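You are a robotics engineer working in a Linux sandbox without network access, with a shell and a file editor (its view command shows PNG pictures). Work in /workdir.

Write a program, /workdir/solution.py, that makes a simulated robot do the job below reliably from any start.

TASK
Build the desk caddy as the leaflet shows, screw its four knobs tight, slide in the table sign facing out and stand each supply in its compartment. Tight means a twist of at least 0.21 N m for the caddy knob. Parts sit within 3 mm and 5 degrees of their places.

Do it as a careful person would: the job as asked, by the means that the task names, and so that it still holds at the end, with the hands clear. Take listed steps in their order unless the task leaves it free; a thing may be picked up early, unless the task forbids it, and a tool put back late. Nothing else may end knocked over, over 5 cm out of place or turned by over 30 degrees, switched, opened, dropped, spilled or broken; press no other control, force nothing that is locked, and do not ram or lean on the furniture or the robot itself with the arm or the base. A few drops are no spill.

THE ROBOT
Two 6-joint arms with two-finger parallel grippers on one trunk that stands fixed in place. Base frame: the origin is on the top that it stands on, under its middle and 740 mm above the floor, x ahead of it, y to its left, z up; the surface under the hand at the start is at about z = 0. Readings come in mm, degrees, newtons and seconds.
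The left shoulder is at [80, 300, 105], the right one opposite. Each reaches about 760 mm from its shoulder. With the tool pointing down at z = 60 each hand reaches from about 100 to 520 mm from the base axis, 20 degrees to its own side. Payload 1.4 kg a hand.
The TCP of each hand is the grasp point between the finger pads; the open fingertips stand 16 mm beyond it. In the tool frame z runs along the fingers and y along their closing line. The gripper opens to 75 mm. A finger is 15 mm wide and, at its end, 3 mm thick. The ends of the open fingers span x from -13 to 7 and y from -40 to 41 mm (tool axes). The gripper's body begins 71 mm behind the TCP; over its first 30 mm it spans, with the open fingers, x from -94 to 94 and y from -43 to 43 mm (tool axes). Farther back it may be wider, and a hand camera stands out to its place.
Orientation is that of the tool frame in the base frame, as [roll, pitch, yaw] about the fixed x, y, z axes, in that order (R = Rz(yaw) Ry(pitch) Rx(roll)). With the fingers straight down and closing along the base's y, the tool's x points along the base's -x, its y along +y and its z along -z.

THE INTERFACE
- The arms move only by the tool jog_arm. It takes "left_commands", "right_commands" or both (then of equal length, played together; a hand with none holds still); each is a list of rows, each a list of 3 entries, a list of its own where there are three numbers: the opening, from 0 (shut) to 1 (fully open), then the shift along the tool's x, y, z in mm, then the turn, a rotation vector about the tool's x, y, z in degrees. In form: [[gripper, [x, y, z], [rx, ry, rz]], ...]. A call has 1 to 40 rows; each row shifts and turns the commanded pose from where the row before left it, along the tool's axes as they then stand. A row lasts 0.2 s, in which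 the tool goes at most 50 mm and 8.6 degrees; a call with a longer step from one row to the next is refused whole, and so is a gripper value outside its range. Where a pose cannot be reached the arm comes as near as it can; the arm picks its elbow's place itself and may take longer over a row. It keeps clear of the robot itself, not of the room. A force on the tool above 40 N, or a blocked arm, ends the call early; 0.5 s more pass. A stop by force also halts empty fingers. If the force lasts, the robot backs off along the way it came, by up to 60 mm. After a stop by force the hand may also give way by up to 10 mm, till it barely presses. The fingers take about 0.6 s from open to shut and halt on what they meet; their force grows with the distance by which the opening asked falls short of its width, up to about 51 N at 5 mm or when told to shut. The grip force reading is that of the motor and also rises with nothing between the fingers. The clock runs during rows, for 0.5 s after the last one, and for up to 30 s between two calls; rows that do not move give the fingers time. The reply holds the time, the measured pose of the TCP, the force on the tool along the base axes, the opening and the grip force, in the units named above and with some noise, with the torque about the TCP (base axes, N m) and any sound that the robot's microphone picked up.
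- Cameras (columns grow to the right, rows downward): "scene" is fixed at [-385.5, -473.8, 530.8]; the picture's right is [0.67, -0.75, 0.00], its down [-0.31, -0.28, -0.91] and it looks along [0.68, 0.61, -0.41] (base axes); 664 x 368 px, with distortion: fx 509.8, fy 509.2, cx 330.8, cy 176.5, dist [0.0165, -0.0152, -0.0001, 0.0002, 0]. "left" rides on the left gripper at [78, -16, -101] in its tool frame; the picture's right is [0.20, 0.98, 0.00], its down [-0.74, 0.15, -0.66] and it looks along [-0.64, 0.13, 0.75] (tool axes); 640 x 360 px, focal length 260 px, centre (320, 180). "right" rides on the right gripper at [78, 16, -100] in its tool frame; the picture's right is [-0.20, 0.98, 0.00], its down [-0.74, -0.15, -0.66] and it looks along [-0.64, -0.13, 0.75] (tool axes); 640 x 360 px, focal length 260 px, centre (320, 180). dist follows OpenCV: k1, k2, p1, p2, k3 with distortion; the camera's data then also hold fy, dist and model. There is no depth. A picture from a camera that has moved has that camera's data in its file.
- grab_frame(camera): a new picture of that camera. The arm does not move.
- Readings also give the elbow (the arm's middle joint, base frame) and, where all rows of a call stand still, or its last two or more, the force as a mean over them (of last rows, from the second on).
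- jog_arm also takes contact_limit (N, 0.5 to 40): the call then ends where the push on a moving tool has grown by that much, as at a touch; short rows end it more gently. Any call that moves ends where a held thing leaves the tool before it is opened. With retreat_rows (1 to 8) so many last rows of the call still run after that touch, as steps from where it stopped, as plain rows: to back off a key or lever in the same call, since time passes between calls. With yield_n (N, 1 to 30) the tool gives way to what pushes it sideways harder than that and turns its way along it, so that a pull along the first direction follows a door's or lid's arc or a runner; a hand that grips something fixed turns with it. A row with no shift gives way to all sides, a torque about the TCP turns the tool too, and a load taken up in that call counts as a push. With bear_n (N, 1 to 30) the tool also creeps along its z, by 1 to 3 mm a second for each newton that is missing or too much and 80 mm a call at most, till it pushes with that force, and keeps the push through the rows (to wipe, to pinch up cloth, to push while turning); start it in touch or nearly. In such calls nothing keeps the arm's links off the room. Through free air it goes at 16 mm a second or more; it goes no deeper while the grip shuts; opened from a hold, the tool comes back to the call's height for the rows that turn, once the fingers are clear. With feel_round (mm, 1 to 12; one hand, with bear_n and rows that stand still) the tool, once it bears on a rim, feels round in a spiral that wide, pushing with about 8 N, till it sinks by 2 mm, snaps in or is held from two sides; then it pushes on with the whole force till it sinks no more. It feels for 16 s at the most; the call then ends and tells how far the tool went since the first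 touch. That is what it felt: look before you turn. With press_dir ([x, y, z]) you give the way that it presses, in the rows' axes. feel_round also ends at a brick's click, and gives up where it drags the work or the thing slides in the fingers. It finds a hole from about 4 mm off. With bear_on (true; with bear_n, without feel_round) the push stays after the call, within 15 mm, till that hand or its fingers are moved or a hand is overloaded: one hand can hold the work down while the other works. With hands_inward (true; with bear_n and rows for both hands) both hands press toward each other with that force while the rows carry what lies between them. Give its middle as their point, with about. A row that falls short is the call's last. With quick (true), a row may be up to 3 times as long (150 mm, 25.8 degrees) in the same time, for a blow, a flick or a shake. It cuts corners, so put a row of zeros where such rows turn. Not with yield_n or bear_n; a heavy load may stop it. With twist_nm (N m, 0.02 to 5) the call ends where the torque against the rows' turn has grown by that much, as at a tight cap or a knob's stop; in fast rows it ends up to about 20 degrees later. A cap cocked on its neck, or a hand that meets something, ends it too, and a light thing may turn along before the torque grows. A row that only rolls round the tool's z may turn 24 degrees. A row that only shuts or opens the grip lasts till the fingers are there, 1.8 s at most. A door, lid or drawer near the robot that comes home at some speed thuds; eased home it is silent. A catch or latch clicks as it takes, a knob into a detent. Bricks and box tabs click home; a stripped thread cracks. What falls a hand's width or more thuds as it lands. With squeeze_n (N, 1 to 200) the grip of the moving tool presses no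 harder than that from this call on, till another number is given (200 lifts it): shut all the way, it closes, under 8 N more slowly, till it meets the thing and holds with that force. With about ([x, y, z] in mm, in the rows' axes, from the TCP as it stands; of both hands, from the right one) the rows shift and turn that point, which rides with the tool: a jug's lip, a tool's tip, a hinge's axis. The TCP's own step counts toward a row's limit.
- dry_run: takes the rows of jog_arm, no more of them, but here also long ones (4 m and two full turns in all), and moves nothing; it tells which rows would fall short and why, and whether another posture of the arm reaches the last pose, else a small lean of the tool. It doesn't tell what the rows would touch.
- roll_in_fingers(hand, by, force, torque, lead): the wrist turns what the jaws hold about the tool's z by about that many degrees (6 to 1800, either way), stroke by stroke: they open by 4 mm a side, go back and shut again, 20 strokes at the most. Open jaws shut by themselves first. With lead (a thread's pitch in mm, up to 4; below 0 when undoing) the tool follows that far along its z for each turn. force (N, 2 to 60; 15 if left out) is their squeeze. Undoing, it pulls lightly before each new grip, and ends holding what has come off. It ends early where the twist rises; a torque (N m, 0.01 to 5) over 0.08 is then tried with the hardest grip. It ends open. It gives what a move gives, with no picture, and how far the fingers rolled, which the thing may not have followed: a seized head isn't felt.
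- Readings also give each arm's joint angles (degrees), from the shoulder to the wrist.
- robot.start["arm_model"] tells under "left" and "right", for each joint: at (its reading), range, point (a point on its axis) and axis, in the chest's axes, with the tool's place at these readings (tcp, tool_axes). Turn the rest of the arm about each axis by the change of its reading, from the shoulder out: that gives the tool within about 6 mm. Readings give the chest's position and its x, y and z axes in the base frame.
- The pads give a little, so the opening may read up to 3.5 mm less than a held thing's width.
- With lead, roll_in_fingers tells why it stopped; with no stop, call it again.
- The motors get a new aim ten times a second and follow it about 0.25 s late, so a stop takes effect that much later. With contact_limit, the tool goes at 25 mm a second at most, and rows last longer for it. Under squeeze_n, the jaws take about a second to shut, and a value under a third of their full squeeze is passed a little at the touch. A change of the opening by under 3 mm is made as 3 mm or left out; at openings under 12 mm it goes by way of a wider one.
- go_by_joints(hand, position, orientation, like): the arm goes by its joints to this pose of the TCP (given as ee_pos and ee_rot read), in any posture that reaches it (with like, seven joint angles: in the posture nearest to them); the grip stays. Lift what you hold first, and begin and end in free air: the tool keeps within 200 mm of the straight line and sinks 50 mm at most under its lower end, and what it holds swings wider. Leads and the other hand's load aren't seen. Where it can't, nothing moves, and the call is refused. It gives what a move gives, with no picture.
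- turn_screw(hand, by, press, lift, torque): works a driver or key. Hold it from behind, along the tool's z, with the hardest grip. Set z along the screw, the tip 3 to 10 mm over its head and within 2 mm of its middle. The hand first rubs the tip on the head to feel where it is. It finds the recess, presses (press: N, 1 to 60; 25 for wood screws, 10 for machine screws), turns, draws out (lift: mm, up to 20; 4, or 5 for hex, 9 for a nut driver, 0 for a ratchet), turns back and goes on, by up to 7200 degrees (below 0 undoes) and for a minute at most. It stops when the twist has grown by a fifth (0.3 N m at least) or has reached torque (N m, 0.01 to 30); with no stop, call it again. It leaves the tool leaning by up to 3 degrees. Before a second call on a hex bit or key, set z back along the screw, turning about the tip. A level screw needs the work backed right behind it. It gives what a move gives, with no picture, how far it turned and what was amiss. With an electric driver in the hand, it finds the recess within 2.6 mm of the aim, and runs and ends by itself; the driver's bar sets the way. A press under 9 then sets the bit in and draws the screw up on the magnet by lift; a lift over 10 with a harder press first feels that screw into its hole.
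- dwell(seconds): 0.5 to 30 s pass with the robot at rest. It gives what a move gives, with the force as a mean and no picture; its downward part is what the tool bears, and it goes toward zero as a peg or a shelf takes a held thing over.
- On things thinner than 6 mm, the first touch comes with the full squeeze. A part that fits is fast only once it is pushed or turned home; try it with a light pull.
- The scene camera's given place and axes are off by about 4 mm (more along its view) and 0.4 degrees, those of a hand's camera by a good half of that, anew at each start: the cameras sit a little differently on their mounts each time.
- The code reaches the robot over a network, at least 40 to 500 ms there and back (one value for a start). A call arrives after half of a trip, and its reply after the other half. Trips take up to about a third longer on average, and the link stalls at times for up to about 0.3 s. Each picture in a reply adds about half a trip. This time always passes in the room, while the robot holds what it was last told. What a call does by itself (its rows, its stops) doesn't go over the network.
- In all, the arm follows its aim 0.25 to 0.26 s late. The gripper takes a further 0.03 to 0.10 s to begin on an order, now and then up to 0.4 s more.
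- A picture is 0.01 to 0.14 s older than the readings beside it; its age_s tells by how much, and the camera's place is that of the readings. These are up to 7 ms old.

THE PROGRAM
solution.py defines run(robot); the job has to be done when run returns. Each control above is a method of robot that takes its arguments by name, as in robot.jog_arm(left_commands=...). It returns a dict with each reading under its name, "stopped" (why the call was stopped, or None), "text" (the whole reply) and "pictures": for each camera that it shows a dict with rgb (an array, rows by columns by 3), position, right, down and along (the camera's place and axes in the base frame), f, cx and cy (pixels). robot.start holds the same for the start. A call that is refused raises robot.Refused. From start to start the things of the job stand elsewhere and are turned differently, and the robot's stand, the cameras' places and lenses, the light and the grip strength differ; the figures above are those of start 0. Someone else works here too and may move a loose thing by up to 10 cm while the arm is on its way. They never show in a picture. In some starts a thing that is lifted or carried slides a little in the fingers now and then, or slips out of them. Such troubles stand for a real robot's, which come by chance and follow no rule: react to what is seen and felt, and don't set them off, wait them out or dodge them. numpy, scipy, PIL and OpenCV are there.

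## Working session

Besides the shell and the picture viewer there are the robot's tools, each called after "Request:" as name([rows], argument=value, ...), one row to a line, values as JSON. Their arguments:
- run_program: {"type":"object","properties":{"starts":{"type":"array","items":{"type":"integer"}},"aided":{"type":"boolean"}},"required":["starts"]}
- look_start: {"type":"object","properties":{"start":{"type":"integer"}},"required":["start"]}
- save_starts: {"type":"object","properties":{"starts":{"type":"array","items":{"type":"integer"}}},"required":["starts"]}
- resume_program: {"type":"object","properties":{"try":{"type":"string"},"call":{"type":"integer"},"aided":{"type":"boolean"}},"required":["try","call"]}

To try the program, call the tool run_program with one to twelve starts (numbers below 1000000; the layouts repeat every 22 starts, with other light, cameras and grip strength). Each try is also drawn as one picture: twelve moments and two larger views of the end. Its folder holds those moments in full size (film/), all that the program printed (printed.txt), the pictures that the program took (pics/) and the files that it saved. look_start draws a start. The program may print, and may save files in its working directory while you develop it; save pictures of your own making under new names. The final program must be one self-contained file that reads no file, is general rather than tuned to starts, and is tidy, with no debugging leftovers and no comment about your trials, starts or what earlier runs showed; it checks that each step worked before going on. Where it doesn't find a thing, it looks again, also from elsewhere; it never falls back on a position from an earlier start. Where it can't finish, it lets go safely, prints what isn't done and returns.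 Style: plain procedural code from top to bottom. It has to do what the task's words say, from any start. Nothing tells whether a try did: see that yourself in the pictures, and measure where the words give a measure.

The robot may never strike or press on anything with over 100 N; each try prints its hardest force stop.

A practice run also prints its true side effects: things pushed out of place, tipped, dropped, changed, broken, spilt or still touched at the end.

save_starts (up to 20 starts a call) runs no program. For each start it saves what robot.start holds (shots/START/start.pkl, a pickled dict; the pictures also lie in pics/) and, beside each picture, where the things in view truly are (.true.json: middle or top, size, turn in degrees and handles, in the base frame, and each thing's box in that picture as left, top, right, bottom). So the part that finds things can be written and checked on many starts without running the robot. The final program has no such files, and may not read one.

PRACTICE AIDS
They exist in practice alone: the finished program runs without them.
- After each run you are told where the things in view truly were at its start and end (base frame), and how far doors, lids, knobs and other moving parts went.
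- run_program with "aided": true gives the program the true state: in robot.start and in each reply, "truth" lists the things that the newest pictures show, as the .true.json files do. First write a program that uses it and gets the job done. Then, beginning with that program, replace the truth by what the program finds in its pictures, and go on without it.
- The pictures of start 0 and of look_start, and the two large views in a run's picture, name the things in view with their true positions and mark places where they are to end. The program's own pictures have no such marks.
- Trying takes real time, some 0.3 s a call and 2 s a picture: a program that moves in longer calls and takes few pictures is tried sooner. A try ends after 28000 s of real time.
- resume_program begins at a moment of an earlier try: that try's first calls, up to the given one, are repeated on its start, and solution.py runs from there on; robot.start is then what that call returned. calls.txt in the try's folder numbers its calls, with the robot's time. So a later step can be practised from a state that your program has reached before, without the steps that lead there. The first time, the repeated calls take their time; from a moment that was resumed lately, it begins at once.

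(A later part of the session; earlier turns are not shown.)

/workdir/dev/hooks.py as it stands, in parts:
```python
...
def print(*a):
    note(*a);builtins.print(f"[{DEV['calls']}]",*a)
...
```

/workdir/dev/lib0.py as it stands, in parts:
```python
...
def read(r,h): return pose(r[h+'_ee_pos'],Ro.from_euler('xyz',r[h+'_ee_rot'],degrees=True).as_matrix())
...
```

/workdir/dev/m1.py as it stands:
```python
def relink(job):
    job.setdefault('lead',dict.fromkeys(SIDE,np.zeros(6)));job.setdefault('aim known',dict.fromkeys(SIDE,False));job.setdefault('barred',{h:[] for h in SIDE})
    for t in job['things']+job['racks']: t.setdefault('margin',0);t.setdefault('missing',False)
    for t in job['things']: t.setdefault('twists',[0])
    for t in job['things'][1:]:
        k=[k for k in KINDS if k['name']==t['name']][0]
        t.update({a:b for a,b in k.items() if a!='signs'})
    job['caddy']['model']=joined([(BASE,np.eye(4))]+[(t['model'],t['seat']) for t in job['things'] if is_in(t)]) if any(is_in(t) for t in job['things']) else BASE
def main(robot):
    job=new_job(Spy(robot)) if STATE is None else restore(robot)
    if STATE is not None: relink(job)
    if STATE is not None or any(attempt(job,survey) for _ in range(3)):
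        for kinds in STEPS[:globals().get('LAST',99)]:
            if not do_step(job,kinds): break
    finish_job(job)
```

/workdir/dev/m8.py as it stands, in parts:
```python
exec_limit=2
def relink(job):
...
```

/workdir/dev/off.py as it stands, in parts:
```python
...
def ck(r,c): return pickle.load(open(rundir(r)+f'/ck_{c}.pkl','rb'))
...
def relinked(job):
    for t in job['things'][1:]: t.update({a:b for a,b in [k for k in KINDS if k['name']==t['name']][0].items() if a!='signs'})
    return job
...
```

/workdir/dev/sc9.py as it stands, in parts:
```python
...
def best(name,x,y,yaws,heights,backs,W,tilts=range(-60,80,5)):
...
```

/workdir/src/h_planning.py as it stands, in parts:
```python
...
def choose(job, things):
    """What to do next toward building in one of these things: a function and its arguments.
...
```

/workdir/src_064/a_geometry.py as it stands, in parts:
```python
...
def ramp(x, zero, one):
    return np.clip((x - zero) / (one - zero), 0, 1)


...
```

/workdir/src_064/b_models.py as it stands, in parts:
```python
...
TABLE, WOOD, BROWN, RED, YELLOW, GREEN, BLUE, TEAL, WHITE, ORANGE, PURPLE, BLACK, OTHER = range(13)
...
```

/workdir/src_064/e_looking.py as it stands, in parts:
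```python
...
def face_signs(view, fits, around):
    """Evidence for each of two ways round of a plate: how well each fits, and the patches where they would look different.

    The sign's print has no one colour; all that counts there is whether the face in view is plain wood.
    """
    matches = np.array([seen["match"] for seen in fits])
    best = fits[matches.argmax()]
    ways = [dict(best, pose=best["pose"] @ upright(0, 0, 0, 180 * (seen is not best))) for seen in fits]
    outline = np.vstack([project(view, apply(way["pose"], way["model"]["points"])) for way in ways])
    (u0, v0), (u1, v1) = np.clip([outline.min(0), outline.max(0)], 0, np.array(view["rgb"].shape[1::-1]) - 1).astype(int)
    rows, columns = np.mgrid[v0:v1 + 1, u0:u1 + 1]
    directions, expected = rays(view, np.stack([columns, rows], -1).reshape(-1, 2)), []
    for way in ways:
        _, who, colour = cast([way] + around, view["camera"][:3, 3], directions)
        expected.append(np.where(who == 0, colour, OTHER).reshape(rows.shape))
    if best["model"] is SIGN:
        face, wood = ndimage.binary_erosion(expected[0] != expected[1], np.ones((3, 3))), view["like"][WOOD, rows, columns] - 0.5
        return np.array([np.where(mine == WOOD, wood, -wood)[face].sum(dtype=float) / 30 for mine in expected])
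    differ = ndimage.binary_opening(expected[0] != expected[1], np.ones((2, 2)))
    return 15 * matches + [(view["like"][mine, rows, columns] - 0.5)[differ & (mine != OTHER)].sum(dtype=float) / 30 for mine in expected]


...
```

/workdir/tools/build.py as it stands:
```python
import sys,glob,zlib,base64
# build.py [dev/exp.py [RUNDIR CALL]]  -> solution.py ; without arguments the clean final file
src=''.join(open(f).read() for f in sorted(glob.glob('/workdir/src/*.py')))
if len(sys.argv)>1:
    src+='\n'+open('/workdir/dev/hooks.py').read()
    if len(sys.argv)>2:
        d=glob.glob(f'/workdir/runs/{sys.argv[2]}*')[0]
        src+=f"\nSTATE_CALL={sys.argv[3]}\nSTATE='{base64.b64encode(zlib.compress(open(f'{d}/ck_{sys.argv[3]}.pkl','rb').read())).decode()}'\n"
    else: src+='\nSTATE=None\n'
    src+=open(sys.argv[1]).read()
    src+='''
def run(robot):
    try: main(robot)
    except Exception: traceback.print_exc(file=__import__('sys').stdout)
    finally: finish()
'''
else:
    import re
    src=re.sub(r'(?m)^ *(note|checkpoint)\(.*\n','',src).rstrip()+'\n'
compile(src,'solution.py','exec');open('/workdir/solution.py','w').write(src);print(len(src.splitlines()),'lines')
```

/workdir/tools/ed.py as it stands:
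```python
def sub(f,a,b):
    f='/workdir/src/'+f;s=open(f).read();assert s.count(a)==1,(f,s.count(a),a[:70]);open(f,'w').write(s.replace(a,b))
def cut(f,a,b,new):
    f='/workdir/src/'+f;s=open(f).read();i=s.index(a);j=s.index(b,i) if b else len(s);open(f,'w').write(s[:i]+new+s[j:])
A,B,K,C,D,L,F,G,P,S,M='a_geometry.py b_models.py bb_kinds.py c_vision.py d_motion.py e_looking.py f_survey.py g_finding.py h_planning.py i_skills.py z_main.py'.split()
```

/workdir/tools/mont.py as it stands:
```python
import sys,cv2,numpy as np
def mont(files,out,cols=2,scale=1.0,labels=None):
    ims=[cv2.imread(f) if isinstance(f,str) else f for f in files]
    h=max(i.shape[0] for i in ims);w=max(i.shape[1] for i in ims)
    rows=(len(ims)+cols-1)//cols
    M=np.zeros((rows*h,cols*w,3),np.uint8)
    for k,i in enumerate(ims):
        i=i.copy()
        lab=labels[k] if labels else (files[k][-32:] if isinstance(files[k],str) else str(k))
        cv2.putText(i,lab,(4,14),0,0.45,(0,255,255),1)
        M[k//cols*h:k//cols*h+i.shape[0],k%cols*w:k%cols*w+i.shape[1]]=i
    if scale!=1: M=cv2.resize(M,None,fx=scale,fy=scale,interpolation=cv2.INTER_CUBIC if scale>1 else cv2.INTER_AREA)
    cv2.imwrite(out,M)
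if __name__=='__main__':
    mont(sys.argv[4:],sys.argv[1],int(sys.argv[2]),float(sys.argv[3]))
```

```bash
cd /workdir && cat > /tmp/e1.py <<'EOF'
exec(open('/workdir/tools/ed.py').read())
sub(L,'''    return 15 * matches + [(view["like"][mine, rows, columns] - 0.5)[differ & (mine != OTHER)].sum(dtype=float) / 30 for mine in expected]
''','''    patches = [(view["like"][mine, rows, columns] - 0.5)[differ & (mine != OTHER)].sum(dtype=float) / 30 for mine in expected]
    return (15 * matches + patches) * (0.2 + 0.8 * ramp(best["share"], 0.8, 0.92))
''')
sub(L,'''    The sign's print has no one colour; all that counts there is whether the face in view is plain wood.
''','''    The sign's print has no one colour; all that counts there is whether the face in view is plain wood.
    A wall that fits poorly either way, as under glare, tells little.
''')
EOF
python3 /tmp/e1.py; sed -i 's/exec_limit=2/exec_limit=3/' dev/m8.py; grep -n "" runs/064_start1022/notes.txt | awk -F'[][ ]' '$2>=815 && $2<=870' | grep -E "choice|Trouble|CHECK|direct" | cut -c1-140; python3 - <<'EOF'
exec(open('/workdir/dev/off.py').read())
job=relinked(ck('064_start1022',836));print(job['troubles'],{h:t and t['name'] for h,t in job['held'].items()})
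import time;t=time.time()
for tr in (0,1,3):
    job['troubles']=tr
    try:
        a,p=choose(job,[t for t in job['things'] if t['name']=='knob' and t['state']!='built']);print(a.__name__,time.time()-t)
    except RuntimeError as e: print(e,time.time()-t)
EOF
```

```text
1450:[820 1265s] CHECKPOINT before knob
1451:[820 1265s] direct knob inf
1452:[820 1265s] choice building_plans relay right knob 20.0 [270.56 -18.93   0.  ] 12.57
1467:[836 1294s] CHECKPOINT before knob
1468:[836 1294s] direct knob inf
1469:[836 1294s] Trouble: no hand can get on with the knob
1470:[837 1300s] CHECKPOINT before knob
1471:[837 1300s] direct knob inf
1472:[837 1300s] Trouble: no hand can get on with the knob
1473:[838 1304s] CHECKPOINT before knob
1517:[860 1334s] direct knob inf
1518:[860 1334s] Trouble: no hand can get on with the knob
1519:[861 1339s] CHECKPOINT before knob
1520:[861 1339s] direct knob inf
1521:[861 1339s] choice clearing_plans slide_caddy left blue wall 20.0 [ 132.31 -111.96    0.17] 52.95
0 {'left': None, 'right': 'knob'}
direct knob inf
no hand can get on with the knob 2.716620683670044
direct knob inf
choice freeing_plans relay right knob 38.03 [  62.09 -581.08    0.  ] 62.84
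relay 5.045113563537598
direct knob inf
choice freeing_plans relay right knob 38.03 [ 134.44 -713.12    0.  ] -84.15
relay 7.335078477859497
```

```bash
cd /workdir && for d in runs/058_* runs/059_* runs/064_*; do echo $d $(stat -c %y $d/printed.txt | cut -c12-19) $(tail -1 $d/notes.txt 2>/dev/null | cut -c1-50); done; python3 tools/build.py && awk 'length>140' solution.py | wc -l; python3 -m pyflakes solution.py 2>&1 | head; cp solution.py final_067.py; python3 tools/build.py dev/m1.py
```

```text
runs/058_start496 04:06:36 [1229 1882s] real time 3099.42
runs/058_start497 04:16:34 [1263 2442s] real time 3677.59
runs/058_start498 04:17:00 [1394 2351s] real time 3723.09
runs/058_start499 04:02:59 [1166 1772s] real time 2883.65
runs/058_start500 04:16:56 [1358 2500s] real time 3719.83
runs/058_start501 04:19:49 [1542 2419s] real time 3873.14
runs/058_start504 04:17:32 [1345 2343s] real time 3738.99
runs/058_start517 04:11:09 [1232 2025s] real time 3355.41
runs/059_start528 06:10:59
runs/059_start529 06:13:37
runs/059_start531 06:17:32
runs/059_start533 06:17:00
runs/059_start535 06:37:30
runs/059_start537 06:14:39
runs/059_start546 06:14:42
runs/064_start1018 09:24:16 [1186 2327s] real time 3117.4
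runs/064_start1022 09:38:41 [1703 2641s] real time 3988.75
runs/064_start1023 09:15:28 [1170 2019s] real time 2597.39
runs/064_start1039 09:17:59 [1224 1903s] real time 2746.42
runs/064_start1041 09:29:37 [1577 2531s] real time 3445.41
runs/064_start1057 09:20:24 [1194 2100s] real time 2884.3
runs/064_start535 09:45:39 [1719 3096s] real time 4399.69
2484 lines
0
python3.13: No module named pyflakes
2574 lines
```

Request:
run_program(starts=[558,559,560,561,562,563,564,565,566,567,568,569])

```text
start 558: the program did not end by itself; ended at 180 s after 127 calls; force stops 0; side effects: none; picture: runs/067_start558/film.png
truly, at the start (base frame, mm): caddy base middle [161.0, -69.0, 40.0], turned -62.0 degrees; corner post middle [388.0, 200.0, 33.0], turned 44.0 degrees; corner post middle [362.0, -97.0, 33.0], turned -89.0 degrees; corner post middle [258.0, 340.0, 33.0], turned -91.0 degrees; red caddy wall middle [203.0, 105.0, 36.0], turned -90.0 degrees; yellow caddy wall middle [294.0, 105.0, 36.0], turned -90.0 degrees; green caddy wall middle [338.0, 105.0, 36.0], turned -90.0 degrees; blue caddy wall middle [250.0, 105.0, 36.0], turned -90.0 degrees; lower divider middle [255.0, -255.0, 35.0], turned -90.0 degrees; upper divider middle [295.0, -255.0, 35.0], turned -90.0 degrees; table sign middle [190.0, -255.0, 30.0], turned -90.0 degrees; crayon tube middle [310.0, -372.0, 51.0], turned -170.0 degrees; glue stick middle [216.0, -377.0, 55.0], turned 144.0 degrees; glue bottle middle [115.0, -100.0, 29.0], turned 157.0 degrees; pencil tube middle [473.0, -386.0, 56.0], turned 116.0 degrees; caddy knob middle [403.0, 90.0, 7.0], turned -2.0 degrees
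truly, at the end (base frame, mm): caddy base middle [161.0, -69.0, 40.0], turned -62.0 degrees; corner post middle [388.0, 200.0, 33.0], turned 44.0 degrees; corner post middle [362.0, -97.0, 33.0], turned -89.0 degrees; red caddy wall middle [203.0, 105.0, 36.0], turned -90.0 degrees; yellow caddy wall middle [294.0, 105.0, 36.0], turned -90.0 degrees; green caddy wall middle [338.0, 105.0, 36.0], turned -90.0 degrees; blue caddy wall middle [250.0, 105.0, 36.0], turned -90.0 degrees; lower divider middle [255.0, -255.0, 35.0], turned -90.0 degrees; upper divider middle [295.0, -255.0, 35.0], turned -90.0 degrees; table sign middle [190.0, -255.0, 30.0], turned -90.0 degrees; crayon tube middle [310.0, -372.0, 51.0], turned -170.0 degrees; glue stick middle [216.0, -377.0, 55.0], turned 144.0 degrees; glue bottle middle [115.0, -100.0, 29.0], turned 157.0 degrees; pencil tube middle [473.0, -386.0, 56.0], turned 116.0 degrees; caddy knob middle [403.0, 90.0, 7.0], turned -2.0 degrees; caddy knob middle [398.0, -144.0, 7.0], turned -56.0 degrees

start 559: the program ran to its end; ended at 2278 s after 1272 calls; force stops 0; side effects: none; picture: runs/067_start559/film.png
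truly, at the start (base frame, mm): caddy base middle [197.0, 501.0, 40.0], turned 159.0 degrees; corner post middle [148.0, 627.0, 33.0], turned -105.0 degrees; corner post middle [461.0, 867.0, 33.0], turned -51.0 degrees; corner post middle [351.0, 494.0, 33.0], turned -29.0 degrees; corner post middle [40.0, 663.0, 33.0], turned -142.0 degrees; red caddy wall middle [203.0, 705.0, 36.0], turned -90.0 degrees; yellow caddy wall middle [294.0, 705.0, 36.0], turned -90.0 degrees; green caddy wall middle [338.0, 705.0, 36.0], turned -90.0 degrees; blue caddy wall middle [250.0, 705.0, 36.0], turned -90.0 degrees; lower divider middle [255.0, 345.0, 35.0], turned -90.0 degrees; upper divider middle [295.0, 345.0, 35.0], turned -90.0 degrees; table sign middle [190.0, 345.0, 30.0], turned -90.0 degrees; crayon tube middle [280.0, 151.0, 51.0], turned 113.0 degrees; glue stick middle [404.0, 523.0, 55.0], turned -158.0 degrees; glue bottle middle [388.0, 390.0, 65.0], turned 144.0 degrees; pencil tube middle [101.0, 101.0, 56.0], turned -159.0 degrees
truly, at the end (base frame, mm): caddy base middle [201.0, 497.0, 40.0], turned 148.0 degrees; corner post middle [183.0, 572.0, 40.0], turned -121.0 degrees; corner post middle [218.0, 423.0, 40.0], turned 58.0 degrees; corner post middle [126.0, 479.0, 40.0], turned -32.0 degrees; corner post middle [275.0, 515.0, 40.0], turned 148.0 degrees; red caddy wall middle [229.0, 545.0, 41.0], turned 149.0 degrees; yellow caddy wall middle [156.0, 524.0, 41.0], turned -122.0 degrees; green caddy wall middle [173.0, 453.0, 41.0], turned -32.0 degrees; blue caddy wall middle [245.0, 470.0, 41.0], turned 59.0 degrees; lower divider middle [200.0, 497.0, 40.0], turned 149.0 degrees; upper divider middle [200.0, 497.0, 40.0], turned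 -122.0 degrees; table sign middle [231.0, 548.0, 63.0], turned 149.0 degrees; crayon tube middle [234.0, 503.0, 61.0], turned -99.0 degrees; glue stick middle [191.0, 531.0, 65.0], turned -175.0 degrees; glue bottle middle [166.0, 487.0, 75.0], turned 158.0 degrees; pencil tube middle [207.0, 461.0, 66.0], turned -11.0 degrees
[268] Trouble: the post stands otherwise than it seemed
[963] Trouble: the knob's thread has not caught
[1272] The caddy is built and filled.

start 560: the program ran to its end; ended at 2094 s after 1275 calls; force stops 0; side effects: none; picture: runs/067_start560/film.png
truly, at the start (base frame, mm): caddy base middle [166.0, -82.0, 40.0], turned 144.0 degrees; corner post middle [379.0, -26.0, 33.0], turned -163.0 degrees; corner post middle [329.0, 264.0, 33.0], turned 173.0 degrees; corner post middle [99.0, 65.0, 33.0], turned -140.0 degrees; corner post middle [222.0, 236.0, 33.0], turned 40.0 degrees; red caddy wall middle [203.0, 105.0, 36.0], turned -90.0 degrees; yellow caddy wall middle [294.0, 105.0, 36.0], turned -90.0 degrees; green caddy wall middle [338.0, 105.0, 36.0], turned -90.0 degrees; blue caddy wall middle [250.0, 105.0, 36.0], turned -90.0 degrees; lower divider middle [255.0, -255.0, 35.0], turned -90.0 degrees; upper divider middle [295.0, -255.0, 35.0], turned -90.0 degrees; table sign middle [190.0, -255.0, 30.0], turned -90.0 degrees; crayon tube middle [292.0, -374.0, 51.0], turned 62.0 degrees; glue stick middle [404.0, -188.0, 55.0], turned 132.0 degrees; glue bottle middle [515.0, -407.0, 65.0], turned 150.0 degrees; pencil tube middle [417.0, -341.0, 56.0], turned -163.0 degrees
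truly, at the end (base frame, mm): caddy base middle [190.0, -46.0, 40.0], turned -156.0 degrees; corner post middle [163.0, -117.0, 40.0], turned 24.0 degrees; corner post middle [218.0, 26.0, 40.0], turned -156.0 degrees; corner post middle [119.0, -18.0, 40.0], turned -66.0 degrees; corner post middle [261.0, -73.0, 40.0], turned 114.0 degrees; red caddy wall middle [168.0, 4.0, 41.0], turned -156.0 degrees; yellow caddy wall middle [143.0, -67.0, 41.0], turned -66.0 degrees; green caddy wall middle [211.0, -94.0, 41.0], turned 24.0 degrees; blue caddy wall middle [238.0, -24.0, 41.0], turned 114.0 degrees; lower divider middle [190.0, -46.0, 40.0], turned -156.0 degrees; upper divider middle [190.0, -46.0, 40.0], turned -66.0 degrees; table sign middle [167.0, 7.0, 63.0], turned -156.0 degrees; crayon tube middle [202.0, -13.0, 61.0], turned 71.0 degrees; glue stick middle [157.0, -35.0, 65.0], turned 127.0 degrees; glue bottle middle [176.0, -80.0, 75.0], turned -169.0 degrees; pencil tube middle [222.0, -62.0, 66.0], turned -109.0 degrees
[1275] The caddy is built and filled.

start 561: the program ran to its end; ended at 2136 s after 1224 calls; force stops 0; side effects: none; picture: runs/067_start561/film.png
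truly, at the start (base frame, mm): caddy base middle [212.0, 226.0, 40.0], turned -73.0 degrees; corner post middle [238.0, 492.0, 33.0], turned 158.0 degrees; corner post middle [311.0, 548.0, 33.0], turned -31.0 degrees; corner post middle [65.0, 493.0, 33.0], turned 49.0 degrees; corner post middle [105.0, 542.0, 33.0], turned -94.0 degrees; red caddy wall middle [203.0, 405.0, 36.0], turned -90.0 degrees; yellow caddy wall middle [294.0, 405.0, 36.0], turned -90.0 degrees; green caddy wall middle [338.0, 405.0, 36.0], turned -90.0 degrees; blue caddy wall middle [250.0, 405.0, 36.0], turned -90.0 degrees; lower divider middle [255.0, 45.0, 35.0], turned -90.0 degrees; upper divider middle [295.0, 45.0, 35.0], turned -90.0 degrees; table sign middle [190.0, 45.0, 30.0], turned -90.0 degrees; crayon tube middle [137.0, -161.0, 51.0], turned -63.0 degrees; glue stick middle [312.0, -77.0, 55.0], turned -57.0 degrees; glue bottle middle [120.0, 9.0, 65.0], turned -151.0 degrees; pencil tube middle [119.0, -59.0, 56.0], turned -108.0 degrees
truly, at the end (base frame, mm): caddy base middle [311.0, 221.0, 40.0], turned 25.0 degrees; corner post middle [337.0, 293.0, 40.0], turned -155.0 degrees; corner post middle [383.0, 195.0, 40.0], turned 115.0 degrees; corner post middle [285.0, 148.0, 40.0], turned 25.0 degrees; corner post middle [239.0, 246.0, 40.0], turned -65.0 degrees; red caddy wall middle [335.0, 171.0, 41.0], turned 26.0 degrees; yellow caddy wall middle [358.0, 243.0, 41.0], turned 115.0 degrees; green caddy wall middle [289.0, 268.0, 41.0], turned -155.0 degrees; blue caddy wall middle [264.0, 199.0, 41.0], turned -65.0 degrees; lower divider middle [311.0, 221.0, 40.0], turned -155.0 degrees; upper divider middle [311.0, 221.0, 40.0], turned 115.0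 degrees; table sign middle [336.0, 168.0, 63.0], turned 26.0 degrees; crayon tube middle [298.0, 189.0, 61.0], turned -8.0 degrees; glue stick middle [345.0, 209.0, 65.0], turned -2.0 degrees; glue bottle middle [322.0, 257.0, 75.0], turned 174.0 degrees; pencil tube middle [275.0, 233.0, 66.0], turned -68.0 degrees
[1224] The caddy is built and filled.

start 562: the program did not end by itself; ended at 136 s after 96 calls; force stops 0; side effects: none; picture: runs/067_start562/film.png
truly, at the start (base frame, mm): caddy base middle [188.0, -55.0, 40.0], turned -108.0 degrees; corner post middle [388.0, 72.0, 33.0], turned -173.0 degrees; corner post middle [395.0, 232.0, 33.0], turned -173.0 degrees; corner post middle [273.0, 222.0, 33.0], turned -111.0 degrees; corner post middle [23.0, 122.0, 33.0], turned -60.0 degrees; red caddy wall middle [203.0, 105.0, 36.0], turned -90.0 degrees; yellow caddy wall middle [294.0, 105.0, 36.0], turned -90.0 degrees; green caddy wall middle [338.0, 105.0, 36.0], turned -90.0 degrees; blue caddy wall middle [250.0, 105.0, 36.0], turned -90.0 degrees; lower divider middle [255.0, -255.0, 35.0], turned -90.0 degrees; upper divider middle [295.0, -255.0, 35.0], turned -90.0 degrees; table sign middle [190.0, -255.0, 30.0], turned -90.0 degrees; crayon tube middle [390.0, -94.0, 51.0], turned 167.0 degrees; glue stick middle [393.0, -165.0, 55.0], turned 31.0 degrees; glue bottle middle [39.0, -157.0, 65.0], turned 104.0 degrees; pencil tube middle [317.0, -149.0, 56.0], turned 97.0 degrees
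truly, at the end (base frame, mm): caddy base middle [188.0, -55.0, 40.0], turned -108.0 degrees; corner post middle [388.0, 72.0, 33.0], turned -173.0 degrees; corner post middle [273.0, 222.0, 33.0], turned -111.0 degrees; corner post middle [23.0, 122.0, 33.0], turned -60.0 degrees; red caddy wall middle [203.0, 105.0, 36.0], turned -90.0 degrees; yellow caddy wall middle [294.0, 105.0, 36.0], turned -90.0 degrees; blue caddy wall middle [250.0, 105.0, 36.0], turned -90.0 degrees; lower divider middle [255.0, -255.0, 35.0], turned -90.0 degrees; upper divider middle [295.0, -255.0, 35.0], turned -90.0 degrees; table sign middle [190.0, -255.0, 30.0], turned -90.0 degrees; crayon tube middle [390.0, -94.0, 51.0], turned 167.0 degrees; glue stick middle [393.0, -165.0, 55.0], turned 31.0 degrees; glue bottle middle [39.0, -157.0, 65.0], turned 104.0 degrees; pencil tube middle [317.0, -149.0, 56.0], turned 97.0 degrees; caddy knob middle [127.0, -185.0, 7.0], turned 19.0 degrees; caddy knob middle [402.0, -306.0, 7.0], turned -78.0 degrees

start 563: the program ran to its end; ended at 1859 s after 1206 calls; force stops 0; side effects: none; picture: runs/067_start563/film.png
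truly, at the start (base frame, mm): caddy base middle [198.0, 9.0, 40.0], turned 56.0 degrees; corner post middle [307.0, 304.0, 33.0], turned -117.0 degrees; corner post middle [399.0, 233.0, 33.0], turned 57.0 degrees; corner post middle [359.0, 320.0, 33.0], turned 8.0 degrees; red caddy wall middle [203.0, 205.0, 36.0], turned -90.0 degrees; yellow caddy wall middle [294.0, 205.0, 36.0], turned -90.0 degrees; green caddy wall middle [338.0, 205.0, 36.0], turned -90.0 degrees; blue caddy wall middle [250.0, 205.0, 36.0], turned -90.0 degrees; lower divider middle [255.0, -155.0, 35.0], turned -90.0 degrees; upper divider middle [295.0, -155.0, 35.0], turned -90.0 degrees; table sign middle [190.0, -155.0, 30.0], turned -90.0 degrees; crayon tube middle [359.0, -74.0, 51.0], turned -110.0 degrees; glue stick middle [170.0, -357.0, 55.0], turned -155.0 degrees; glue bottle middle [510.0, -202.0, 65.0], turned -159.0 degrees; pencil tube middle [100.0, -169.0, 56.0], turned -171.0 degrees; caddy knob middle [329.0, 71.0, 7.0], turned -94.0 degrees
truly, at the end (base frame, mm): caddy base middle [189.0, 7.0, 40.0], turned -44.0 degrees; corner post middle [112.0, 6.0, 40.0], turned -45.0 degrees; corner post middle [190.0, -69.0, 40.0], turned 46.0 degrees; corner post middle [265.0, 8.0, 40.0], turned 136.0 degrees; corner post middle [188.0, 84.0, 40.0], turned -134.0 degrees; red caddy wall middle [150.0, -32.0, 41.0], turned -44.0 degrees; yellow caddy wall middle [226.0, -29.0, 41.0], turned 45.0 degrees; green caddy wall middle [226.0, 44.0, 41.0], turned 136.0 degrees; blue caddy wall middle [151.0, 43.0, 41.0], turned -134.0 degrees; lower divider middle [189.0, 7.0, 40.0], turned -44.0 degrees; upper divider middle [189.0, 7.0, 40.0], turned -135.0 degrees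; table sign middle [148.0, -34.0, 63.0], turned -44.0 degrees; crayon tube middle [151.0, 4.0, 61.0], turned -139.0 degrees; glue stick middle [190.0, -31.0, 65.0], turned -5.0 degrees; glue bottle middle [225.0, 5.0, 75.0], turned 126.0 degrees; pencil tube middle [187.0, 44.0, 66.0], turned 146.0 degrees
[787] Trouble: the knob's thread has not caught
[1206] The caddy is built and filled.

start 564: the program did not end by itself; ended at 214 s after 141 calls; force stops 0; side effects: none; picture: runs/067_start564/film.png
truly, at the start (base frame, mm): caddy base middle [215.0, -136.0, 40.0], turned -89.0 degrees; corner post middle [61.0, -111.0, 33.0], turned -96.0 degrees; corner post middle [211.0, 178.0, 33.0], turned 123.0 degrees; corner post middle [417.0, 207.0, 33.0], turned 152.0 degrees; corner post middle [75.0, 125.0, 33.0], turned 53.0 degrees; red caddy wall middle [203.0, 55.0, 36.0], turned -90.0 degrees; yellow caddy wall middle [294.0, 55.0, 36.0], turned -90.0 degrees; green caddy wall middle [338.0, 55.0, 36.0], turned -90.0 degrees; blue caddy wall middle [250.0, 55.0, 36.0], turned -90.0 degrees; lower divider middle [255.0, -305.0, 35.0], turned -90.0 degrees; upper divider middle [295.0, -305.0, 35.0], turned -90.0 degrees; table sign middle [190.0, -305.0, 30.0], turned -90.0 degrees; crayon tube middle [206.0, -406.0, 51.0], turned 71.0 degrees; glue stick middle [469.0, -390.0, 55.0], turned 115.0 degrees; glue bottle middle [381.0, -460.0, 65.0], turned 4.0 degrees; pencil tube middle [427.0, -530.0, 56.0], turned -173.0 degrees
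truly, at the end (base frame, mm): caddy base middle [215.0, -136.0, 40.0], turned -89.0 degrees; corner post middle [61.0, -111.0, 33.0], turned -96.0 degrees; corner post middle [211.0, 178.0, 33.0], turned 123.0 degrees; corner post middle [417.0, 207.0, 33.0], turned 152.0 degrees; corner post middle [75.0, 125.0, 33.0], turned 53.0 degrees; red caddy wall middle [203.0, 55.0, 36.0], turned -90.0 degrees; yellow caddy wall middle [294.0, 55.0, 36.0], turned -90.0 degrees; green caddy wall middle [338.0, 55.0, 36.0], turned -90.0 degrees; blue caddy wall middle [250.0, 55.0, 36.0], turned -90.0 degrees; lower divider middle [255.0, -305.0, 35.0], turned -90.0 degrees; upper divider middle [295.0, -305.0, 35.0], turned -90.0 degrees; table sign middle [190.0, -305.0, 30.0], turned -90.0 degrees; crayon tube middle [206.0, -406.0, 51.0], turned 71.0 degrees; glue stick middle [469.0, -390.0, 55.0], turned 115.0 degrees; glue bottle middle [381.0, -460.0, 65.0], turned 4.0 degrees; pencil tube middle [427.0, -530.0, 56.0], turned -173.0 degrees

start 565: the program ran to its end; ended at 1817 s after 1197 calls; force stops 0; side effects: none; picture: runs/067_start565/film.png
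truly, at the start (base frame, mm): caddy base middle [157.0, -7.0, 40.0], turned -7.0 degrees; corner post middle [285.0, 308.0, 33.0], turned -43.0 degrees; corner post middle [300.0, 445.0, 33.0], turned -153.0 degrees; corner post middle [400.0, 248.0, 33.0], turned 87.0 degrees; corner post middle [278.0, 98.0, 33.0], turned 52.0 degrees; red caddy wall middle [203.0, 205.0, 36.0], turned -90.0 degrees; yellow caddy wall middle [294.0, 205.0, 36.0], turned -90.0 degrees; blue caddy wall middle [250.0, 205.0, 36.0], turned -90.0 degrees; lower divider middle [255.0, -155.0, 35.0], turned -90.0 degrees; upper divider middle [295.0, -155.0, 35.0], turned -90.0 degrees; table sign middle [190.0, -155.0, 30.0], turned -90.0 degrees; crayon tube middle [37.0, -101.0, 51.0], turned -103.0 degrees; glue stick middle [306.0, 25.0, 55.0], turned -12.0 degrees; glue bottle middle [454.0, -261.0, 65.0], turned -1.0 degrees; pencil tube middle [522.0, -264.0, 56.0], turned 172.0 degrees; caddy knob middle [373.0, 298.0, 7.0], turned -172.0 degrees
truly, at the end (base frame, mm): caddy base middle [171.0, 4.0, 40.0], turned -76.0 degrees; corner post middle [237.0, -35.0, 40.0], turned 104.0 degrees; corner post middle [106.0, 43.0, 40.0], turned -76.0 degrees; corner post middle [211.0, 70.0, 40.0], turned -166.0 degrees; corner post middle [131.0, -61.0, 40.0], turned 14.0 degrees; red caddy wall middle [118.0, -9.0, 41.0], turned -76.0 degrees; yellow caddy wall middle [184.0, -47.0, 41.0], turned 14.0 degrees; green caddy wall middle [222.0, 17.0, 41.0], turned 104.0 degrees; blue caddy wall middle [159.0, 55.0, 41.0], turned -166.0 degrees; lower divider middle [172.0, 4.0, 40.0], turned 104.0 degrees; upper divider middle [171.0, 4.0, 40.0], turned -166.0 degrees; table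 sign middle [114.0, -10.0, 63.0], turned -76.0 degrees; crayon tube middle [139.0, 24.0, 61.0], turned -44.0 degrees; glue stick middle [153.0, -27.0, 65.0], turned -28.0 degrees; glue bottle middle [200.0, -14.0, 75.0], turned 73.0 degrees; pencil tube middle [190.0, 36.0, 66.0], turned -112.0 degrees
[778] Trouble: the knob's thread has not caught
[1197] The caddy is built and filled.

start 566: the program ran to its end; ended at 2328 s after 1267 calls; force stops 0; side effects: none; picture: runs/067_start566/film.png
truly, at the start (base frame, mm): caddy base middle [143.0, 1.0, 40.0], turned 178.0 degrees; corner post middle [353.0, 37.0, 33.0], turned 132.0 degrees; corner post middle [311.0, 422.0, 33.0], turned -122.0 degrees; corner post middle [403.0, 263.0, 33.0], turned 179.0 degrees; red caddy wall middle [203.0, 155.0, 36.0], turned -90.0 degrees; yellow caddy wall middle [294.0, 155.0, 36.0], turned -90.0 degrees; green caddy wall middle [338.0, 155.0, 36.0], turned -90.0 degrees; blue caddy wall middle [250.0, 155.0, 36.0], turned -90.0 degrees; lower divider middle [255.0, -205.0, 35.0], turned -90.0 degrees; upper divider middle [295.0, -205.0, 35.0], turned -90.0 degrees; crayon tube middle [250.0, -321.0, 51.0], turned -32.0 degrees; glue stick middle [393.0, -283.0, 55.0], turned 130.0 degrees; glue bottle middle [262.0, -81.0, 65.0], turned 87.0 degrees; pencil tube middle [429.0, -393.0, 56.0], turned 2.0 degrees; caddy knob middle [396.0, -120.0, 7.0], turned -140.0 degrees; caddy knob middle [301.0, 3.0, 7.0], turned -166.0 degrees
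truly, at the end (base frame, mm): caddy base middle [132.0, -51.0, 40.0], turned 65.0 degrees; corner post middle [204.0, -25.0, 40.0], turned 155.0 degrees; corner post middle [61.0, -78.0, 40.0], turned -25.0 degrees; corner post middle [106.0, 20.0, 40.0], turned -115.0 degrees; corner post middle [159.0, -123.0, 40.0], turned 66.0 degrees; red caddy wall middle [182.0, -74.0, 41.0], turned 65.0 degrees; yellow caddy wall middle [154.0, -4.0, 41.0], turned 155.0 degrees; green caddy wall middle [85.0, -30.0, 41.0], turned -115.0 degrees; blue caddy wall middle [111.0, -99.0, 41.0], turned -25.0 degrees; lower divider middle [133.0, -51.0, 40.0], turned 65.0 degrees; upper divider middle [133.0, -51.0, 40.0], turned 155.0 degrees; table sign middle [185.0, -76.0, 63.0], turned 65.0 degrees; glue bottle middle [120.0, -16.0, 75.0], turned 32.0 degrees; pencil tube middle [99.0, -65.0, 66.0], turned 98.0 degrees; caddy knob middle [61.0, -78.0, 80.0], turned 147.0 degrees; caddy knob middle [204.0, -25.0, 80.0], turned 116.0 degrees
[657] Trouble: the knob is not where it was
[1267] The caddy is built and filled.

start 567: the program did not end by itself; ended at 204 s after 131 calls; force stops 0; side effects: none; picture: runs/067_start567/film.png
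truly, at the start (base frame, mm): caddy base middle [357.0, 44.0, 40.0], turned -99.0 degrees; corner post middle [110.0, 55.0, 33.0], turned 89.0 degrees; corner post middle [143.0, 250.0, 33.0], turned 146.0 degrees; corner post middle [83.0, 419.0, 33.0], turned 155.0 degrees; corner post middle [263.0, 339.0, 33.0], turned -37.0 degrees; red caddy wall middle [203.0, 205.0, 36.0], turned -90.0 degrees; yellow caddy wall middle [294.0, 205.0, 36.0], turned -90.0 degrees; green caddy wall middle [338.0, 205.0, 36.0], turned -90.0 degrees; blue caddy wall middle [250.0, 205.0, 36.0], turned -90.0 degrees; lower divider middle [255.0, -155.0, 35.0], turned -90.0 degrees; upper divider middle [295.0, -155.0, 35.0], turned -90.0 degrees; table sign middle [190.0, -155.0, 30.0], turned -90.0 degrees; crayon tube middle [139.0, -239.0, 51.0], turned -98.0 degrees; glue stick middle [212.0, -308.0, 55.0], turned -47.0 degrees; glue bottle middle [350.0, -332.0, 65.0], turned -142.0 degrees; pencil tube middle [396.0, -131.0, 56.0], turned 48.0 degrees
truly, at the end (base frame, mm): caddy base middle [357.0, 44.0, 40.0], turned -99.0 degrees; corner post middle [110.0, 55.0, 33.0], turned 89.0 degrees; corner post middle [143.0, 250.0, 33.0], turned 146.0 degrees; corner post middle [83.0, 419.0, 33.0], turned 155.0 degrees; corner post middle [263.0, 339.0, 33.0], turned -37.0 degrees; red caddy wall middle [203.0, 205.0, 36.0], turned -90.0 degrees; yellow caddy wall middle [294.0, 205.0, 36.0], turned -90.0 degrees; green caddy wall middle [338.0, 205.0, 36.0], turned -90.0 degrees; blue caddy wall middle [250.0, 205.0, 36.0], turned -90.0 degrees; lower divider middle [255.0, -155.0, 35.0], turned -90.0 degrees; upper divider middle [295.0, -155.0, 35.0], turned -90.0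 degrees; table sign middle [190.0, -155.0, 30.0], turned -90.0 degrees; crayon tube middle [139.0, -239.0, 51.0], turned -98.0 degrees; glue stick middle [212.0, -308.0, 55.0], turned -47.0 degrees; glue bottle middle [350.0, -332.0, 65.0], turned -142.0 degrees; pencil tube middle [396.0, -131.0, 56.0], turned 48.0 degrees

start 568: the program ran to its end; ended at 2277 s after 1327 calls; force stops 0; side effects: none; picture: runs/067_start568/film.png
truly, at the start (base frame, mm): caddy base middle [172.0, 474.0, 40.0], turned 76.0 degrees; corner post middle [225.0, 902.0, 33.0], turned -171.0 degrees; corner post middle [94.0, 760.0, 33.0], turned -115.0 degrees; corner post middle [269.0, 785.0, 33.0], turned -16.0 degrees; corner post middle [70.0, 673.0, 33.0], turned -13.0 degrees; red caddy wall middle [153.0, 655.0, 36.0], turned -90.0 degrees; yellow caddy wall middle [244.0, 655.0, 36.0], turned -90.0 degrees; blue caddy wall middle [200.0, 655.0, 36.0], turned -90.0 degrees; lower divider middle [205.0, 295.0, 35.0], turned -90.0 degrees; upper divider middle [245.0, 295.0, 35.0], turned -90.0 degrees; crayon tube middle [147.0, 199.0, 51.0], turned -133.0 degrees; glue stick middle [-47.0, 228.0, 55.0], turned -86.0 degrees; glue bottle middle [349.0, 240.0, 65.0], turned 155.0 degrees; pencil tube middle [280.0, 98.0, 56.0], turned 19.0 degrees; caddy knob middle [345.0, 365.0, 7.0], turned 166.0 degrees; caddy knob middle [217.0, 189.0, 7.0], turned 58.0 degrees
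truly, at the end (base frame, mm): caddy base middle [235.0, 457.0, 40.0], turned 82.0 degrees; corner post middle [281.0, 396.0, 40.0], turned 82.0 degrees; corner post middle [188.0, 518.0, 40.0], turned -98.0 degrees; corner post middle [174.0, 410.0, 40.0], turned -8.0 degrees; red caddy wall middle [290.0, 450.0, 41.0], turned 82.0 degrees; yellow caddy wall middle [242.0, 509.0, 41.0], turned 172.0 degrees; green caddy wall middle [183.0, 464.0, 41.0], turned -98.0 degrees; blue caddy wall middle [228.0, 405.0, 41.0], turned -8.0 degrees; lower divider middle [235.0, 457.0, 40.0], turned -97.0 degrees; upper divider middle [235.0, 457.0, 40.0], turned -8.0 degrees; table sign middle [293.0, 449.0, 63.0], turned 82.0 degrees; crayon tube middle [255.0, 429.0, 61.0], turned -110.0 degrees; glue stick middle [262.0, 476.0, 65.0], turned 116.0 degrees; glue bottle middle [213.0, 485.0, 75.0], turned 148.0 degrees; pencil tube middle [206.0, 434.0, 66.0], turned 101.0 degrees; caddy knob middle [188.0, 518.0, 80.0], turned -119.0 degrees
[989] Trouble: the hand has no room to turn the knob
[1327] The caddy is built and filled.

start 569: the program ran to its end; ended at 2666 s after 1418 calls; force stops 0; side effects: none; picture: runs/067_start569/film.png
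truly, at the start (base frame, mm): caddy base middle [260.0, 220.0, 40.0], turned -90.0 degrees; corner post middle [137.0, 253.0, 33.0], turned -69.0 degrees; corner post middle [365.0, 280.0, 33.0], turned -128.0 degrees; corner post middle [133.0, 357.0, 33.0], turned 116.0 degrees; corner post middle [99.0, 546.0, 33.0], turned -42.0 degrees; red caddy wall middle [203.0, 405.0, 36.0], turned -90.0 degrees; yellow caddy wall middle [294.0, 405.0, 36.0], turned -90.0 degrees; green caddy wall middle [338.0, 405.0, 36.0], turned -90.0 degrees; blue caddy wall middle [250.0, 405.0, 36.0], turned -90.0 degrees; lower divider middle [255.0, 45.0, 35.0], turned -90.0 degrees; upper divider middle [295.0, 45.0, 35.0], turned -90.0 degrees; table sign middle [190.0, 45.0, 30.0], turned -90.0 degrees; crayon tube middle [102.0, 164.0, 51.0], turned 117.0 degrees; glue stick middle [352.0, -57.0, 55.0], turned 43.0 degrees; glue bottle middle [495.0, 10.0, 65.0], turned -22.0 degrees; pencil tube middle [479.0, -106.0, 56.0], turned 19.0 degrees
truly, at the end (base frame, mm): caddy base middle [302.0, 204.0, 40.0], turned 96.0 degrees; corner post middle [350.0, 264.0, 40.0], turned -174.0 degrees; corner post middle [254.0, 145.0, 40.0], turned 6.0 degrees; corner post middle [362.0, 156.0, 40.0], turned 96.0 degrees; corner post middle [242.0, 252.0, 40.0], turned -84.0 degrees; red caddy wall middle [357.0, 210.0, 41.0], turned 96.0 degrees; yellow caddy wall middle [296.0, 256.0, 41.0], turned -174.0 degrees; green caddy wall middle [250.0, 199.0, 41.0], turned -84.0 degrees; blue caddy wall middle [307.0, 153.0, 41.0], turned 6.0 degrees; lower divider middle [302.0, 204.0, 40.0], turned -84.0 degrees; upper divider middle [302.0, 204.0, 40.0], turned -174.0 degrees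; table sign middle [361.0, 210.0, 63.0], turned 96.0 degrees; crayon tube middle [326.0, 180.0, 61.0], turned -177.0 degrees; glue stick middle [319.0, 234.0, 65.0], turned 49.0 degrees; glue bottle middle [274.0, 226.0, 75.0], turned -91.0 degrees; pencil tube middle [278.0, 175.0, 66.0], turned 101.0 degrees
[570] Trouble: the knob's thread has not caught
[1135] Trouble: a pose is out of reach
[1418] The caddy is built and filled.
```

```bash
cd /workdir; free -m; cat /sys/fs/cgroup/memory.max /sys/fs/cgroup/memory.peak /sys/fs/cgroup/memory.events 2>/dev/null; dmesg 2>/dev/null | tail -8; for s in 558 562 564 567; do echo == $s; ls runs/067_start$s | head; cat runs/067_start$s/printed.txt | tail -5; tail -2 runs/067_start$s/notes.txt | cut -c1-160; tail -2 runs/067_start$s/calls.txt | cut -c1-160; stat -c %y runs/067_start$s/notes.txt; done
```

```text
               total        used        free      shared  buff/cache   available
Mem:            3984         361        2934          13         930        3623
Swap:              0           0           0
== 558
calls.txt
film
film.png
notes.txt
pics
printed.txt
solution.py
[115 163s] sight base left 0.87 0.83 [ 0.43  2.67 -0.38 -0.03 -0.    0.26]
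[115 163s] errors [-0.15  0.66  0.21 -0.15 -0.63 -4.31  1.5  -1.83 -2.93 -0.26 -0.27 -0.36  0.2   0.3  -0.26 -0.97 -1.04  2.16 -0.58 -2.72  0.05 -0.25 -0.05 -0.
126 179.6 s jog_arm
127 179.6 s grab_frame
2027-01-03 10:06:43.933230155 +0000
== 562
calls.txt
film
film.png
notes.txt
pics
printed.txt
solution.py
[96 136s] sight base left 0.87 0.92 [-1.95  1.87 -0.16 -0.26  0.12  0.36]
[96 136s] errors [ 0.11  0.48  0.24  1.64  0.88 -2.65  9.33 -5.56 -4.38 -0.25 -0.09 -0.11  0.48  0.21 -1.2   0.57  4.47 -1.68 -0.45 -4.12  0.26 -0.3  -0.26 -1.1
95 135.9 s jog_arm
96 136.1 s grab_frame
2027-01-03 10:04:53.813226130 +0000
== 564
calls.txt
film
film.png
notes.txt
pics
printed.txt
solution.py
[141 214s] locate glue stick 0.91 0.82 [-1.   -4.27 -3.66  0.44  0.41  0.  ]
[141 214s] confirm glue stick [ 473.91 -393.31] [0.8  0.82 0.76 0.79 0.84 0.75]
140 214.1 s jog_arm
141 214.2 s grab_frame
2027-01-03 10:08:04.177233088 +0000
== 567
calls.txt
film
film.png
notes.txt
pics
printed.txt
solution.py
[117 183s] sight base right 0.87 0.91 [ 1.6   1.98  0.48 -0.3  -0.06  0.01]
[117 183s] errors [-0.11  1.    0.57 -1.81 -0.42  1.04 -3.67  1.3   1.56 -0.29  0.16 -0.43  1.19 -0.06  3.73 -2.68  1.65 16.97 -7.39 -7.65  0.38 -0.2  -0.29 -1.
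130 203.2 s jog_arm
131 203.4 s grab_frame
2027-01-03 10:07:02.145230821 +0000
```

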